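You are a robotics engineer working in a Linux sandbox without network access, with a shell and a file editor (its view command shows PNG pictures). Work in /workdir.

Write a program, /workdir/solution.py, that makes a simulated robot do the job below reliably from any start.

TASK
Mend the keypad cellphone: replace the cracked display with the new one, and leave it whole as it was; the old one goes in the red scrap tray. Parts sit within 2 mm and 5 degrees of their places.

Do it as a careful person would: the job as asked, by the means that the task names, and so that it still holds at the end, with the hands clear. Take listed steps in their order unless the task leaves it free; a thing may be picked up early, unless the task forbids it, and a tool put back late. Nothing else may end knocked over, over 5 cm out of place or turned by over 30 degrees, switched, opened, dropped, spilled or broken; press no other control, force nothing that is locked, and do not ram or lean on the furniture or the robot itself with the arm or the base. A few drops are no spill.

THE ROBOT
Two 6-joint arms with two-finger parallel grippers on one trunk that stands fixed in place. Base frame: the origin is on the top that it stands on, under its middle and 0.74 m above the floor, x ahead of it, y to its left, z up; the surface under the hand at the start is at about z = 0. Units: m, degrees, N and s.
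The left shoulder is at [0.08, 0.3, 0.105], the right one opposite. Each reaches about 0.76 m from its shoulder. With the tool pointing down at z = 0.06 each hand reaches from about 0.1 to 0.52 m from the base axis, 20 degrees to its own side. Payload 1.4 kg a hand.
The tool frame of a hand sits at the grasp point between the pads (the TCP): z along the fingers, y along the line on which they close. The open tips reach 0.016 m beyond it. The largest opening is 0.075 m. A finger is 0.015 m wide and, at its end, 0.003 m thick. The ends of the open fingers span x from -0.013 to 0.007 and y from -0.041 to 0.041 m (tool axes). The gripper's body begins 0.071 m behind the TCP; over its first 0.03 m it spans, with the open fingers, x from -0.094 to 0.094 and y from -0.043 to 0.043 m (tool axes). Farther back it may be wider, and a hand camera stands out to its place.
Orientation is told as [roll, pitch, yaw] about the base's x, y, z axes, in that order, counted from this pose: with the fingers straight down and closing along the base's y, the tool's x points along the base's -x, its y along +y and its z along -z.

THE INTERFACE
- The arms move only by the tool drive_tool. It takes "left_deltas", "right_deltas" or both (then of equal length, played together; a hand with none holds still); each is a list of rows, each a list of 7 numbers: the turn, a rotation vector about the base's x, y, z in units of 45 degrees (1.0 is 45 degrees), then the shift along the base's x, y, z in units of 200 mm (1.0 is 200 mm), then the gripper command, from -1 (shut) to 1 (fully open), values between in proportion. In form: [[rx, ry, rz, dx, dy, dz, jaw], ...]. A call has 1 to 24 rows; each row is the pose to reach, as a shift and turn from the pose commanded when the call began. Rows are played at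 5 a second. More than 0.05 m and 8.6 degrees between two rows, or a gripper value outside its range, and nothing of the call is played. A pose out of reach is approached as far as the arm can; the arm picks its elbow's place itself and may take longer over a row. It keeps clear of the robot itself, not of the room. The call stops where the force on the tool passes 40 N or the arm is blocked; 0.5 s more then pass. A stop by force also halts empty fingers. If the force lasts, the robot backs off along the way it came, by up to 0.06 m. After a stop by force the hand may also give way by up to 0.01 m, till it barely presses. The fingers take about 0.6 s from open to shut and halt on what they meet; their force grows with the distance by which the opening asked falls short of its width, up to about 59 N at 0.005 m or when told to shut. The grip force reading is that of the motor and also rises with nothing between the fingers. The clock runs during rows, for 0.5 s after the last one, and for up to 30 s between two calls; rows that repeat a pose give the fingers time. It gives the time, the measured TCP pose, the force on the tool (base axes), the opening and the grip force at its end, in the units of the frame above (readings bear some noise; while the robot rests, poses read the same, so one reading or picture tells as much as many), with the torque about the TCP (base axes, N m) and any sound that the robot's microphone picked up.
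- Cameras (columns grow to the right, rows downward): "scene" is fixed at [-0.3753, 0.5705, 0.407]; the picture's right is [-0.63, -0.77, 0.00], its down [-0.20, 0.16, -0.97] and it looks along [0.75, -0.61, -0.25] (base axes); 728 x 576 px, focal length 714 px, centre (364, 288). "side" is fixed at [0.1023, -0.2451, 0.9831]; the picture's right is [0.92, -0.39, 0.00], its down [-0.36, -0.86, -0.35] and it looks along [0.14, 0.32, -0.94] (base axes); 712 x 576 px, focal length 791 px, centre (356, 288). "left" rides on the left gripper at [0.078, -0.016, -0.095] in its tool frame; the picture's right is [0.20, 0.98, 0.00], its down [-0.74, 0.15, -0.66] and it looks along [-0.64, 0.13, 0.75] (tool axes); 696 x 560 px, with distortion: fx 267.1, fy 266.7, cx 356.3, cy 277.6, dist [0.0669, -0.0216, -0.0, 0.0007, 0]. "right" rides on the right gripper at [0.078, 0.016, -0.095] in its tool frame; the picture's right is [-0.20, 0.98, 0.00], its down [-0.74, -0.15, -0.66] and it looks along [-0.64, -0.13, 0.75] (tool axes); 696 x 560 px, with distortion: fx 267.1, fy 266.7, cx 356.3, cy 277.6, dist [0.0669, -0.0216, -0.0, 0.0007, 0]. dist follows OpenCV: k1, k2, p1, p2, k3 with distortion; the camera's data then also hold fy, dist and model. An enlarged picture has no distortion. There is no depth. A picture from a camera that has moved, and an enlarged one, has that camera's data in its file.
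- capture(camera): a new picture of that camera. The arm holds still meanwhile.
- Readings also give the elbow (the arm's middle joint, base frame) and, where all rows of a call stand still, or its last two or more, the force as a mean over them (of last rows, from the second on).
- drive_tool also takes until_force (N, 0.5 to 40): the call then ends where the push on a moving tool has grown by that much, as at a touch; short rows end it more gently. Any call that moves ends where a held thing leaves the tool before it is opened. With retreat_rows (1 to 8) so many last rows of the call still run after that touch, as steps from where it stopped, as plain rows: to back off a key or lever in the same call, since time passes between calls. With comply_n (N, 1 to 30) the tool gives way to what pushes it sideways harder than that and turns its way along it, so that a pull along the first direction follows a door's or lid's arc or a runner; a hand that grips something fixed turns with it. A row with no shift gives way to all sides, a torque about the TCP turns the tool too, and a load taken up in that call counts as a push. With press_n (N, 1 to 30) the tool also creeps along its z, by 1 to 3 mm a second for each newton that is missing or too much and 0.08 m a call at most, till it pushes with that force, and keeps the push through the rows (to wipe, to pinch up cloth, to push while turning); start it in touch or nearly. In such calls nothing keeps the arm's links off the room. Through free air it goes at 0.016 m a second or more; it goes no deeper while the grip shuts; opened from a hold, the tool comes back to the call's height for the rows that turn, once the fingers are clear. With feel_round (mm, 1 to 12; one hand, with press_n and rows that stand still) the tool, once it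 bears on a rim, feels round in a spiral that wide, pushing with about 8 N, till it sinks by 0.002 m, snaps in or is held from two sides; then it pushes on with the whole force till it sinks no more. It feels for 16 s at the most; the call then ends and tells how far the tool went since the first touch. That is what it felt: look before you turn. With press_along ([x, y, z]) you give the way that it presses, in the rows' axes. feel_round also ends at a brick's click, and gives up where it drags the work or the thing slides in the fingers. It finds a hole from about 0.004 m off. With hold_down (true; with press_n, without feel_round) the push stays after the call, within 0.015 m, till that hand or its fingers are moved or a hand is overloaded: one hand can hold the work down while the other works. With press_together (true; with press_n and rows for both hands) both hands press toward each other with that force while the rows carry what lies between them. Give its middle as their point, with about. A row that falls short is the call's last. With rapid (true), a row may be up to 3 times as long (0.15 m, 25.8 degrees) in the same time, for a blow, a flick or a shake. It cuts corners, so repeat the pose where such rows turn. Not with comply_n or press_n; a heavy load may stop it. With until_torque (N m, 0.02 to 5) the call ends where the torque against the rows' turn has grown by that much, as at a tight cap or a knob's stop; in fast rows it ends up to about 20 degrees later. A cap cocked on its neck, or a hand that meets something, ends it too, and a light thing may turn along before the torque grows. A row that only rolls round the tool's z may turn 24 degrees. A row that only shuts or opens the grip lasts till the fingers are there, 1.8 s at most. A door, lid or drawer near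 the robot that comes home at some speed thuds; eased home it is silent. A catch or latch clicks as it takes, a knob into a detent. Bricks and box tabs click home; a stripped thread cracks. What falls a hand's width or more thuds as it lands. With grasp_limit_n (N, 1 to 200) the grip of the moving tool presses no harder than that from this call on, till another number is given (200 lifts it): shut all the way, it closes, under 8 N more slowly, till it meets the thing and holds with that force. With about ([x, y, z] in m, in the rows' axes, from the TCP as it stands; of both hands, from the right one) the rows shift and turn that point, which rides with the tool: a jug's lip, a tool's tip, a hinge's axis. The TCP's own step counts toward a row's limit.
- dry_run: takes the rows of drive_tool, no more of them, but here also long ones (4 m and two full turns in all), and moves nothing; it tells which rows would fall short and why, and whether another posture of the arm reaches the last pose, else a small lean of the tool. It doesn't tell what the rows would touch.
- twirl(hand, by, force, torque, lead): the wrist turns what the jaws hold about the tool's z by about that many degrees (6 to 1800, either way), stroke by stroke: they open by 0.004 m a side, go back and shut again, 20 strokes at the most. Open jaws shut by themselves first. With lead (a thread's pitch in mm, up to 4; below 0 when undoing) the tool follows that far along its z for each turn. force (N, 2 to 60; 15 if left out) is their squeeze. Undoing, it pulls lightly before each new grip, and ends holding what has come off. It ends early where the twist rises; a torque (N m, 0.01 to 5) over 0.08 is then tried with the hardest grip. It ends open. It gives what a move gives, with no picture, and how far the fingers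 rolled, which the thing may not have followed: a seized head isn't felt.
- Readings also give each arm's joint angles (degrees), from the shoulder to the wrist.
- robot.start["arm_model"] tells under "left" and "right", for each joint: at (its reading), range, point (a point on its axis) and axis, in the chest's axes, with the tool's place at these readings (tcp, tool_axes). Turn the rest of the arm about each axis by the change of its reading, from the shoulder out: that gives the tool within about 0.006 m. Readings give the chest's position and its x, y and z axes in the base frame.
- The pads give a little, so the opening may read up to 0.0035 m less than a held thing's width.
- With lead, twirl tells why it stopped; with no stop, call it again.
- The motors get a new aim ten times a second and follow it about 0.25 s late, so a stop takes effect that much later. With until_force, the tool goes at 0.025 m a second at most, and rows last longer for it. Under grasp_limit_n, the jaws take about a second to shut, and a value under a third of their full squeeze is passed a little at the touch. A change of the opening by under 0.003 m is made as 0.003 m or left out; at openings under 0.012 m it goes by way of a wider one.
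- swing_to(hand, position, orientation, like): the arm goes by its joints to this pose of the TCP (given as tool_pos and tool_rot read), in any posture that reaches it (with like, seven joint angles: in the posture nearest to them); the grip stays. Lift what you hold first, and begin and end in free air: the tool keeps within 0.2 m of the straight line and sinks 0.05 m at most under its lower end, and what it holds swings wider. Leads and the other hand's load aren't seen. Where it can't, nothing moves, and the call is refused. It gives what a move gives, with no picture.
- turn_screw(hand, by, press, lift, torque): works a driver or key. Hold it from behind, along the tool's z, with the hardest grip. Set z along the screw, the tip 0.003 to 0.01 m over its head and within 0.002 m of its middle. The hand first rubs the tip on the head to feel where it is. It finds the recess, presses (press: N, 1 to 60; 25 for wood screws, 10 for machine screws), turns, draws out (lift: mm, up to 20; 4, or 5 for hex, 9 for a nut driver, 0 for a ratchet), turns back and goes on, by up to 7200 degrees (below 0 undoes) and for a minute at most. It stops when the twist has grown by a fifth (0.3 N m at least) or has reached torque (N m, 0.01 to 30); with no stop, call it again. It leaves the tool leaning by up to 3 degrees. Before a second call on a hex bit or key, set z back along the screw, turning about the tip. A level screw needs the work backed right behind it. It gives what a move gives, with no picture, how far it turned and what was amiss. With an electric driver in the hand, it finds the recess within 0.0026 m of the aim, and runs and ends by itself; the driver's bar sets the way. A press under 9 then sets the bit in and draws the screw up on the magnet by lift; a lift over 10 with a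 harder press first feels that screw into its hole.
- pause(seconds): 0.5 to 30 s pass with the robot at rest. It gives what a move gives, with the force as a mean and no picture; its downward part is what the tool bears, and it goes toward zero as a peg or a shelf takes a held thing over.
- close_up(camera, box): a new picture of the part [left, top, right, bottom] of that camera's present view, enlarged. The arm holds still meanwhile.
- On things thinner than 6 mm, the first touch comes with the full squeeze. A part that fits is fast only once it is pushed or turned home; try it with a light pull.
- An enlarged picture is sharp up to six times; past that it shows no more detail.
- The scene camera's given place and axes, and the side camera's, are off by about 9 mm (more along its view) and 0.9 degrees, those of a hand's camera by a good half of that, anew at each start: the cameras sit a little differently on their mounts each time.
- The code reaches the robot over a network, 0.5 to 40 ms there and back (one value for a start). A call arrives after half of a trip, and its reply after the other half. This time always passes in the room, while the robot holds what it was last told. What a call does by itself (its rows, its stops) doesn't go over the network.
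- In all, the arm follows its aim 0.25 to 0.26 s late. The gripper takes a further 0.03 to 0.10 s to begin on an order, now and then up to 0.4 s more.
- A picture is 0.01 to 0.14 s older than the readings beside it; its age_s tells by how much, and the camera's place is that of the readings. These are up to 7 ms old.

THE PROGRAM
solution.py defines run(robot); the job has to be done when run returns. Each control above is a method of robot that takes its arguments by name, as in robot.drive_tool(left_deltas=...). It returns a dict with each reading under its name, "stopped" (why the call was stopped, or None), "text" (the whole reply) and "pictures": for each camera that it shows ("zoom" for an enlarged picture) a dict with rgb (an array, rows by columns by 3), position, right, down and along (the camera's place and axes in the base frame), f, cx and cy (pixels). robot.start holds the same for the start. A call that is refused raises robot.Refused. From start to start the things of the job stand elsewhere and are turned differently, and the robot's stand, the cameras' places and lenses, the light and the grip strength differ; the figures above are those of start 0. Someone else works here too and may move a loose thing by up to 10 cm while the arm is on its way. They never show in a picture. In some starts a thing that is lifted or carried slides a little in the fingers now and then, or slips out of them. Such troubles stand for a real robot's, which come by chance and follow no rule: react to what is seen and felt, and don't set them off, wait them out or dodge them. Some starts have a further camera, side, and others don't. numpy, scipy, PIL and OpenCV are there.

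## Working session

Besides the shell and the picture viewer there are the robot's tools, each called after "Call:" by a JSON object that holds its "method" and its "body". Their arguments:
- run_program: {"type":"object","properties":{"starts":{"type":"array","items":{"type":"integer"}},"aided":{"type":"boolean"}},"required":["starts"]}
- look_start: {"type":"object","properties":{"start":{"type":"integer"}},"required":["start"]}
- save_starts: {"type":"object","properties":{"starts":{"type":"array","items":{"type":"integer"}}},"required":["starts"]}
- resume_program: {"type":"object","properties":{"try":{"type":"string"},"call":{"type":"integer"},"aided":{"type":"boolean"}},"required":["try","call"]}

Start 0 reads:
t: 0.0
left_tool_pos: [0.3993, 0.2966, 0.1205]
left_tool_rot: [-0.6, -0.4, 0.4]
left_contact_force: [-0.3, -0.4, -0.2]
left_torque: [-0.01, 0.02, -0.04]
left_finger_gap: 0.0751
left_finger_force: 0.0
left_joint angles: [0.2, 24.6, 0.0, 75.5, 79.4, 89.4, 0.7]
left_elbow: [0.1901, 0.2988, 0.3451]
right_tool_pos: [0.3994, -0.2969, 0.1305]
right_tool_rot: [0.3, -0.4, -0.4]
right_contact_force: [-1.0, -0.1, 0.3]
right_torque: [0.02, 0.01, 0.01]
right_finger_gap: 0.0751
right_finger_force: 0.2
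right_joint angles: [0.3, 24.9, 0.0, 72.9, 81.9, 89.7, 0.7]
right_elbow: [0.191, -0.299, 0.345]
chest position: [-0.0, -0.0, 0.1051]
chest axes: [[1.0, 0.0, 0.0], [0.0, 1.0, 0.0], [0.0, 0.0, 1.0]]
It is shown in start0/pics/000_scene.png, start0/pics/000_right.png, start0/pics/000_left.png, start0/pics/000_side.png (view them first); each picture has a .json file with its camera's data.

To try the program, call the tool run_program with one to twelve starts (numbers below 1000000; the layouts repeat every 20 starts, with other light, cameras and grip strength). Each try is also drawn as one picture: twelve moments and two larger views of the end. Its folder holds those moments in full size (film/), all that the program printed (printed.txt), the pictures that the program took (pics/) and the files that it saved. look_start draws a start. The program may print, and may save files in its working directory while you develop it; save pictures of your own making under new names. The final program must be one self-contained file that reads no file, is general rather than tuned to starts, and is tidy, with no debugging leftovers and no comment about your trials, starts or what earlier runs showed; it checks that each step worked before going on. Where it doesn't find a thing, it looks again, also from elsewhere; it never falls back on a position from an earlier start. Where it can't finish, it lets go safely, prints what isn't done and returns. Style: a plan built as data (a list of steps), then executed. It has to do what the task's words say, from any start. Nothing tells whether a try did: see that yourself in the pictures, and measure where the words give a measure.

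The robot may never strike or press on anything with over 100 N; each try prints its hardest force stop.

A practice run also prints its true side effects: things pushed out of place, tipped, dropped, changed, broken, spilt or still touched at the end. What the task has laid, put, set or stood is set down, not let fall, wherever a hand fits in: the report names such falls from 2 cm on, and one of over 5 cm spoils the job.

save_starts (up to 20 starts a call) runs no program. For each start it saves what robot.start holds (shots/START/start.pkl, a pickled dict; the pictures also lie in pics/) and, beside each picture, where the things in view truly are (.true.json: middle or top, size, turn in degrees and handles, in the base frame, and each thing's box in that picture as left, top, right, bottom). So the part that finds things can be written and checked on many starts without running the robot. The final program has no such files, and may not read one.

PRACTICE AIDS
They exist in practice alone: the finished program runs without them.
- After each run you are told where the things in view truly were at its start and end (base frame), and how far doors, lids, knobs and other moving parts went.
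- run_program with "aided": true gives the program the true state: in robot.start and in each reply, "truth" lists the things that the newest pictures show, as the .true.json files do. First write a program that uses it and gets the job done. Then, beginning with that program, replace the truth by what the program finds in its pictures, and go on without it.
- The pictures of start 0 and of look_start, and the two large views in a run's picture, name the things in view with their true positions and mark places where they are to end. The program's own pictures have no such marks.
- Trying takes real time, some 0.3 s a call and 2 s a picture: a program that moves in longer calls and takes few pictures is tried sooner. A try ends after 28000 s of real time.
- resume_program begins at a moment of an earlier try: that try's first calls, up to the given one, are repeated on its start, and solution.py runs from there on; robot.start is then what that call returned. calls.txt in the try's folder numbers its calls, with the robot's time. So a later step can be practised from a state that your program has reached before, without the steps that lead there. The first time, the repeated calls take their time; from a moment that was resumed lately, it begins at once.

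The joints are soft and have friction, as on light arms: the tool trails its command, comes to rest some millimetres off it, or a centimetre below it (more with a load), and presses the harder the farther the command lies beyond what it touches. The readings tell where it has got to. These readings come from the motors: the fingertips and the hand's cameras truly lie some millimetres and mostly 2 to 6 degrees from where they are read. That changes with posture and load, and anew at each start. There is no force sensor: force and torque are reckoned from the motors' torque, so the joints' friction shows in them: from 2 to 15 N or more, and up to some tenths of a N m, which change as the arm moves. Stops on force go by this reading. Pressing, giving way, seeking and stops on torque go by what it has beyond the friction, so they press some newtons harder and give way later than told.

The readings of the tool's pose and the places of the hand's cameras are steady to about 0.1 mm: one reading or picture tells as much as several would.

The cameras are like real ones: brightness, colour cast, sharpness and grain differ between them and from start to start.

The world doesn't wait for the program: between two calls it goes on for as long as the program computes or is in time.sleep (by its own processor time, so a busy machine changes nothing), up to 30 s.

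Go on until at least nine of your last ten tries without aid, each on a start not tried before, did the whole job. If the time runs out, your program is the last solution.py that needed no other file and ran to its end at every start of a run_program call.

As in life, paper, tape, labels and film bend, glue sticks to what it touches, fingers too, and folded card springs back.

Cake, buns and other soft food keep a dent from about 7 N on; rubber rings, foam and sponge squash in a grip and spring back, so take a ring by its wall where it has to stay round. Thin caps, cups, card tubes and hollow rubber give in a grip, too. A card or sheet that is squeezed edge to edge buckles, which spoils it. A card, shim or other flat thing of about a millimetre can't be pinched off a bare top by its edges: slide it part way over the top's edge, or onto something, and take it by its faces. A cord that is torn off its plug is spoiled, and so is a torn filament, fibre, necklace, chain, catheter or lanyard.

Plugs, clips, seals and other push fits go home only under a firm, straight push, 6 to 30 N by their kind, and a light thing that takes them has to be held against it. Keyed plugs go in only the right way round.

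```bash
cd /workdir; ls -laR . | head -50; cat start0/pics/*.json; nproc; free -g; python3 -V
```

```text
.:
total 16
drwxr-xr-x  4 agent agent 4096 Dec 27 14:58 .
drwxr-xr-x 22 root  root  4096 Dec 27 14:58 ..
drwxr-xr-x  2 agent agent 4096 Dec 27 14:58 pics
drwxr-xr-x  3 agent agent 4096 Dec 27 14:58 start0

./pics:
total 8
drwxr-xr-x 2 agent agent 4096 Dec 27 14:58 .
drwxr-xr-x 4 agent agent 4096 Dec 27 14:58 ..

./start0:
total 12
drwxr-xr-x 3 agent agent 4096 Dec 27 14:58 .
drwxr-xr-x 4 agent agent 4096 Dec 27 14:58 ..
drwxr-xr-x 2 agent agent 4096 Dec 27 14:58 pics

./start0/pics:
total 2152
drwxr-xr-x 2 agent agent   4096 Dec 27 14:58 .
drwxr-xr-x 3 agent agent   4096 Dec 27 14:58 ..
-rw-r--r-- 1 agent agent    275 Jan  1  1970 000_left.json
-rw-r--r-- 1 agent agent 550712 Jan  1  1970 000_left.png
-rw-r--r-- 1 agent agent    275 Jan  1  1970 000_right.json
-rw-r--r-- 1 agent agent 484465 Jan  1  1970 000_right.png
-rw-r--r-- 1 agent agent    199 Jan  1  1970 000_scene.json
-rw-r--r-- 1 agent agent 565016 Jan  1  1970 000_scene.png
-rw-r--r-- 1 agent agent    197 Jan  1  1970 000_side.json
-rw-r--r-- 1 agent agent 570970 Jan  1  1970 000_side.png
{"position": [0.3206, 0.2818, 0.2157], "right": [-0.2107, 0.9775, -0.0126], "down": [0.7317, 0.1663, 0.6611], "along": [0.6483, 0.1301, -0.7502], "f": 267.1, "cx": 356.3, "cy": 277.6, "fy": 266.7, "dist": [0.0669, -0.0216, -0.0, 0.0007, 0], "model": "radial", "age_s": 0.034}{"position": [0.3201, -0.2812, 0.2244], "right": [0.2094, 0.9778, 0.0065], "down": [0.7322, -0.1612, 0.6617], "along": [0.6481, -0.1337, -0.7497], "f": 267.1, "cx": 356.3, "cy": 277.6, "fy": 266.7, "dist": [0.0669, -0.0216, -0.0, 0.0007, 0], "model": "radial", "age_s": 0.05}{"position": [-0.3753, 0.5705, 0.407], "right": [-0.6342, -0.7732, 0.0], "down":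 [-0.1956, 0.1604, -0.9675], "along": [0.7481, -0.6135, -0.2529], "f": 713.7, "cx": 364.0, "cy": 288.0, "age_s": 0.081}{"position": [0.1023, -0.2451, 0.9831], "right": [0.921, -0.3896, 0.0], "down": [-0.3647, -0.8622, -0.3516], "along": [0.137, 0.3238, -0.9361], "f": 791.3, "cx": 356.0, "cy": 288.0, "age_s": 0.069}2
               total        used        free      shared  buff/cache   available
Mem:               3           0           3           0           0           3
Swap:              0           0           0
Python 3.13.15
```

View /workdir/start0/pics/000_scene.png

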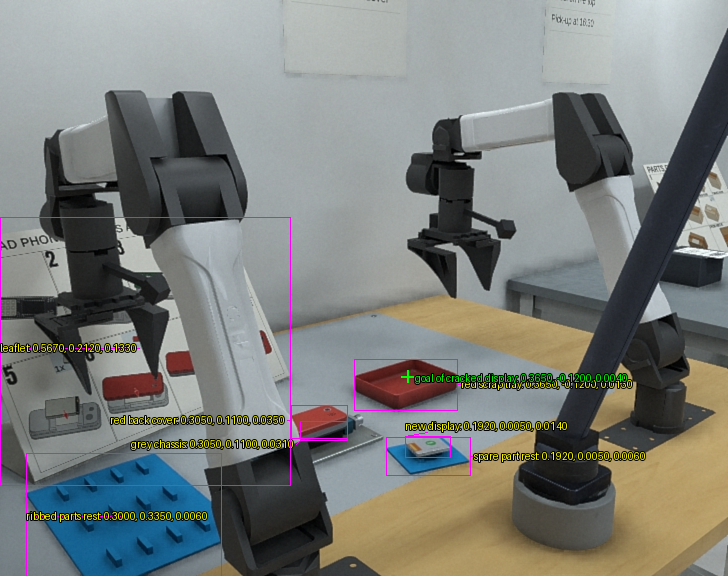

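View /workdir/start0/pics/000_side.png

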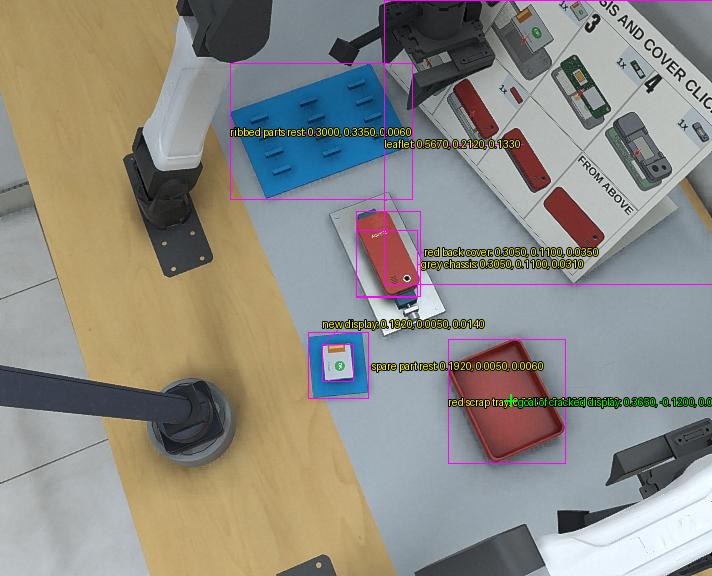

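View /workdir/start0/pics/000_left.png

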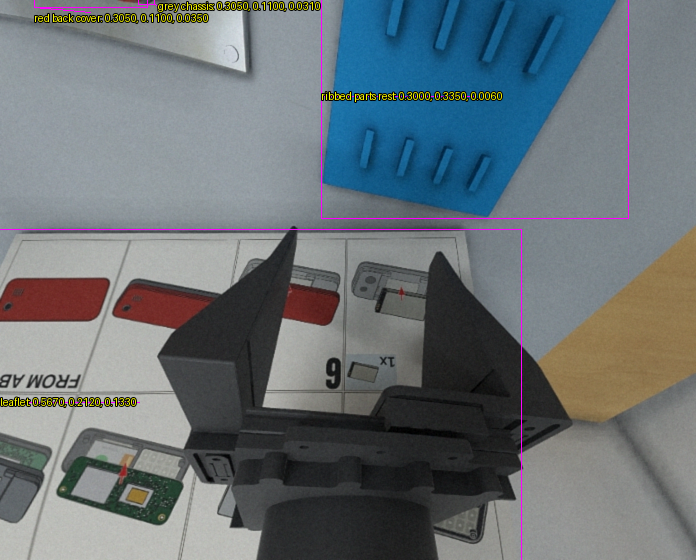

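View /workdir/start0/pics/000_right.png

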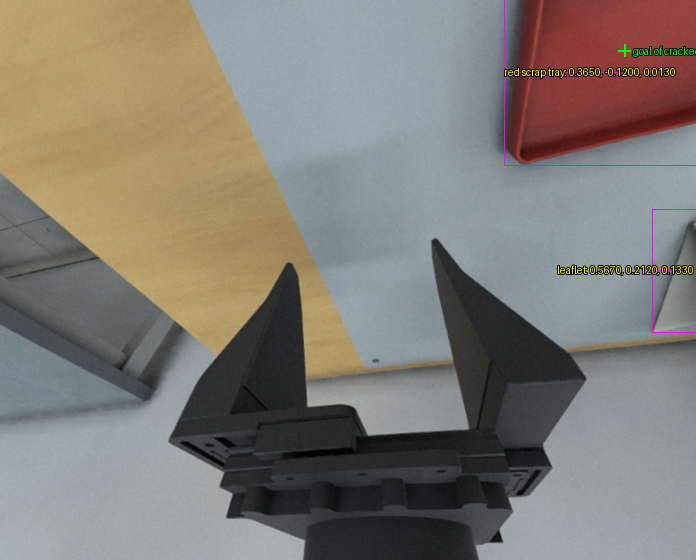

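Call:
{"method": "save_starts", "body": {"starts": [0,1,2,3,4,5,6,7,8,9,10,11,12,13,14,15,16,17,18,19]}}

```text
shots/0: start.pkl, pics/000_scene.true.json, pics/000_right.true.json, pics/000_left.true.json, pics/000_side.true.json
shots/1: start.pkl, pics/000_scene.true.json, pics/000_right.true.json, pics/000_left.true.json, pics/000_side.true.json
shots/2: start.pkl, pics/000_scene.true.json, pics/000_right.true.json, pics/000_left.true.json, pics/000_side.true.json
shots/3: start.pkl, pics/000_scene.true.json, pics/000_right.true.json, pics/000_left.true.json, pics/000_side.true.json
shots/4: start.pkl, pics/000_scene.true.json, pics/000_right.true.json, pics/000_left.true.json, pics/000_side.true.json
shots/5: start.pkl, pics/000_scene.true.json, pics/000_right.true.json, pics/000_left.true.json, pics/000_side.true.json
shots/6: start.pkl, pics/000_scene.true.json, pics/000_right.true.json, pics/000_left.true.json, pics/000_side.true.json
shots/7: start.pkl, pics/000_scene.true.json, pics/000_right.true.json, pics/000_left.true.json, pics/000_side.true.json
shots/8: start.pkl, pics/000_scene.true.json, pics/000_right.true.json, pics/000_left.true.json, pics/000_side.true.json
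shots/9: start.pkl, pics/000_scene.true.json, pics/000_right.true.json, pics/000_left.true.json, pics/000_side.true.json
shots/10: start.pkl, pics/000_scene.true.json, pics/000_right.true.json, pics/000_left.true.json, pics/000_side.true.json
shots/11: start.pkl, pics/000_scene.true.json, pics/000_right.true.json, pics/000_left.true.json, pics/000_side.true.json
shots/12: start.pkl, pics/000_scene.true.json, pics/000_right.true.json, pics/000_left.true.json, pics/000_side.true.json
shots/13: start.pkl, pics/000_scene.true.json, pics/000_right.true.json, pics/000_left.true.json, pics/000_side.true.json
shots/14: start.pkl, pics/000_scene.true.json, pics/000_right.true.json, pics/000_left.true.json, pics/000_side.true.json
shots/15: start.pkl, pics/000_scene.true.json, pics/000_right.true.json, pics/000_left.true.json, pics/000_side.true.json
shots/16: start.pkl, pics/000_scene.true.json, pics/000_right.true.json, pics/000_left.true.json, pics/000_side.true.json
shots/17: start.pkl, pics/000_scene.true.json, pics/000_right.true.json, pics/000_left.true.json, pics/000_side.true.json
shots/18: start.pkl, pics/000_scene.true.json, pics/000_right.true.json, pics/000_left.true.json, pics/000_side.true.json
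shots/19: start.pkl, pics/000_scene.true.json, pics/000_right.true.json, pics/000_left.true.json, pics/000_side.true.json
```

```bash
cd /workdir; ls shots/0 shots/0/pics; cat shots/0/pics/000_side.true.json; echo; python3 -c "
import pickle
d=pickle.load(open('shots/0/start.pkl','rb'))
for k,v in d.items():
    if k=='pictures':
        for c,p in v.items(): print(c,{a:(b if a!='rgb' else b.shape) for a,b in p.items()})
    else: print(k,':',v)
"
```

```text
shots/0:
pics
start.pkl

shots/0/pics:
000_left.json
000_left.png
000_left.true.json
000_right.json
000_right.png
000_right.true.json
000_scene.json
000_scene.png
000_scene.true.json
000_side.json
000_side.png
000_side.true.json
{"time_s": 0.0, "things": [{"name": "new display", "centre": [0.192, 0.005, 0.014], "size": [0.044, 0.035, 0.004], "yaw": -107.0, "tilt": 0, "foot_top_z": [0.012, 0.016], "box": [322, 344, 353, 381]}, {"name": "grey chassis", "centre": [0.305, 0.11, 0.031], "size": [0.112, 0.047, 0.012], "yaw": -90.0, "tilt": 0, "foot_top_z": [0.025, 0.037], "box": [356, 230, 417, 297]}, {"name": "red back cover", "centre": [0.305, 0.11, 0.035], "size": [0.113, 0.048, 0.007], "yaw": -90.0, "tilt": 0, "foot_top_z": [0.031, 0.039], "box": [356, 211, 420, 296]}, {"name": "scrap", "top": [0.365, -0.12, 0.004], "size": [0.124, 0.094], "yaw": -90.0}, {"name": "ribbed parts rest", "centre": [0.3, 0.335, 0.006], "size": [0.15, 0.22, 0.012], "yaw": -90.0, "tilt": 0, "foot_top_z": [0.0, 0.012], "box": [230, 63, 412, 199]}, {"name": "leaflet", "centre": [0.567, 0.212, 0.133], "size": [0.42, 0.193, 0.265], "yaw": -77.0, "tilt": 0, "foot_top_z": [0.0, 0.265], "box": [384, 0, 712, 284]}, {"name": "red scrap tray", "centre": [0.365, -0.12, 0.013], "size": [0.13, 0.1, 0.025], "yaw": -90.0, "tilt": 0, "foot_top_z": [0.0, 0.025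], "box": [448, 339, 565, 463]}, {"name": "spare part rest", "centre": [0.192, 0.005, 0.006], "size": [0.08, 0.07, 0.012], "yaw": -107.0, "tilt": 0, "foot_top_z": [0.0, 0.012], "box": [308, 332, 368, 398]}]}
stopped : None
text : t: 0.0
left_tool_pos: [0.3993, 0.2966, 0.1205]
left_tool_rot: [-0.6, -0.4, 0.4]
left_contact_force: [-0.3, -0.4, -0.2]
left_torque: [-0.01, 0.02, -0.04]
left_finger_gap: 0.0751
left_finger_force: 0.0
left_joint angles: [0.2, 24.6, 0.0, 75.5, 79.4, 89.4, 0.7]
left_elbow: [0.1901, 0.2988, 0.3451]
right_tool_pos: [0.3994, -0.2969, 0.1305]
right_tool_rot: [0.3, -0.4, -0.4]
right_contact_force: [-1.0, -0.1, 0.3]
right_torque: [0.02, 0.01, 0.01]
right_finger_gap: 0.0751
right_finger_force: 0.2
right_joint angles: [0.3, 24.9, 0.0, 72.9, 81.9, 89.7, 0.7]
right_elbow: [0.191, -0.299, 0.345]
chest position: [-0.0, -0.0, 0.1051]
chest axes: [[1.0, 0.0, 0.0], [0.0, 1.0, 0.0], [0.0, 0.0, 1.0]]
t : 0.0
left_tool_pos : [0.3993, 0.2966, 0.1205]
left_tool_rot : [-0.6, -0.4, 0.4]
left_contact_force : [-0.3, -0.4, -0.2]
left_torque : [-0.01, 0.02, -0.04]
left_finger_gap : 0.0751
left_finger_force : 0.0
left_joint angles : [0.2, 24.6, 0.0, 75.5, 79.4, 89.4, 0.7]
left_elbow : [0.1901, 0.2988, 0.3451]
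right_tool_pos : [0.3994, -0.2969, 0.1305]
right_tool_rot : [0.3, -0.4, -0.4]
right_contact_force : [-1.0, -0.1, 0.3]
right_torque : [0.02, 0.01, 0.01]
right_finger_gap : 0.0751
right_finger_force : 0.2
right_joint angles : [0.3, 24.9, 0.0, 72.9, 81.9, 89.7, 0.7]
right_elbow : [0.191, -0.299, 0.345]
chest position : [-0.0, -0.0, 0.1051]
chest axes : [[1.0, 0.0, 0.0], [0.0, 1.0, 0.0], [0.0, 0.0, 1.0]]
scene {'position': array([-0.3753,  0.5705,  0.407 ]), 'right': array([-0.6342, -0.7732,  0.    ]), 'down': array([-0.1956,  0.1604, -0.9675]), 'along': array([ 0.7481, -0.6135, -0.2529]), 'f': 713.7, 'cx': 364.0, 'cy': 288.0, 'age_s': 0.081, 'rgb': (576, 728, 3)}
right {'position': array([ 0.3201, -0.2812,  0.2244]), 'right': array([0.2094, 0.9778, 0.0065]), 'down': array([ 0.7322, -0.1612,  0.6617]), 'along': array([ 0.6481, -0.1337, -0.7497]), 'f': 267.1, 'cx': 356.3, 'cy': 277.6, 'fy': 266.7, 'dist': array([ 0.0669, -0.0216, -0.    ,  0.0007,  0.    ]), 'model': 'radial', 'age_s': 0.05, 'rgb': (560, 696, 3)}
left {'position': array([0.3206, 0.2818, 0.2157]), 'right': array([-0.2107,  0.9775, -0.0126]), 'down': array([0.7317, 0.1663, 0.6611]), 'along': array([ 0.6483,  0.1301, -0.7502]), 'f': 267.1, 'cx': 356.3, 'cy': 277.6, 'fy': 266.7, 'dist': array([ 0.0669, -0.0216, -0.    ,  0.0007,  0.    ]), 'model': 'radial', 'age_s': 0.034, 'rgb': (560, 696, 3)}
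side {'position': array([ 0.1023, -0.2451,  0.9831]), 'right': array([ 0.921 , -0.3896,  0.    ]), 'down': array([-0.3647, -0.8622, -0.3516]), 'along': array([ 0.137 ,  0.3238, -0.9361]), 'f': 791.3, 'cx': 356.0, 'cy': 288.0, 'age_s': 0.069, 'rgb': (576, 712, 3)}
arm_model : {'left': {'at': [0.24, 24.58, 0.0, 75.55, 79.44, 89.42, 0.68], 'range': [[-148.0, 173.0], [-88.0, 118.0], [0.0, 0.0], [2.0, 175.0], [-88.0, 88.0], [2.0, 178.0], [-118.0, 118.0]], 'point': [[0.06, 0.3, -0.0409], [0.08, 0.2999, 0.0], [0.08, 0.2999, 0.0], [0.1898, 0.2994, 0.2401], [0.4416, 0.2984, 0.2561], [0.4816, 0.2982, 0.1824], [0.4424, 0.298, 0.1468]], 'axis': [[0.0, 0.0, -1.0], [0.0042, 1.0, 0.0], [0.0, 0.0, 0.0], [0.0042, 1.0, 0.0], [0.0042, 1.0, 0.0], [1.0, -0.0042, 0.0076], [-0.0075, 0.0101, 0.9999]], 'slides': [False, False, False, False, False, False, False], 'tcp': [0.3994, 0.2964, 0.0155], 'tool_axes': [[-0.9999, -0.0076, -0.0074], [-0.0076, 0.9999, -0.0102], [0.0075, -0.0101, -0.9999]]}, 'right': {'at': [0.26, 24.86, 0.0, 72.88, 81.86, 89.66, 0.66], 'range': [[-148.0, 173.0], [-88.0, 118.0], [0.0, 0.0], [2.0, 175.0], [-88.0, 88.0], [2.0, 178.0], [-118.0, 118.0]], 'point': [[0.06, -0.3, -0.0409], [0.08, -0.2999, 0.0], [0.08, -0.2999, 0.0], [0.191, -0.2994, 0.2396], [0.4418, -0.2983, 0.2661], [0.4818, -0.2981, 0.1923], [0.4426, -0.2981, 0.1568]], 'axis': [[0.0, 0.0, 1.0], [-0.0045, 1.0, 0.0], [0.0, 0.0, 0.0], [-0.0045, 1.0, 0.0], [-0.0045, 1.0, 0.0], [-1.0, -0.0045, -0.0071], [0.007, 0.006, -1.0]], 'slides': [False, False, False, False, False, False, False], 'tcp': [0.3995, -0.297, 0.0255], 'tool_axes': [[-1.0, 0.0071, -0.007], [0.007, 1.0, 0.0061], [0.007, 0.006, -1.0]]}}
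```

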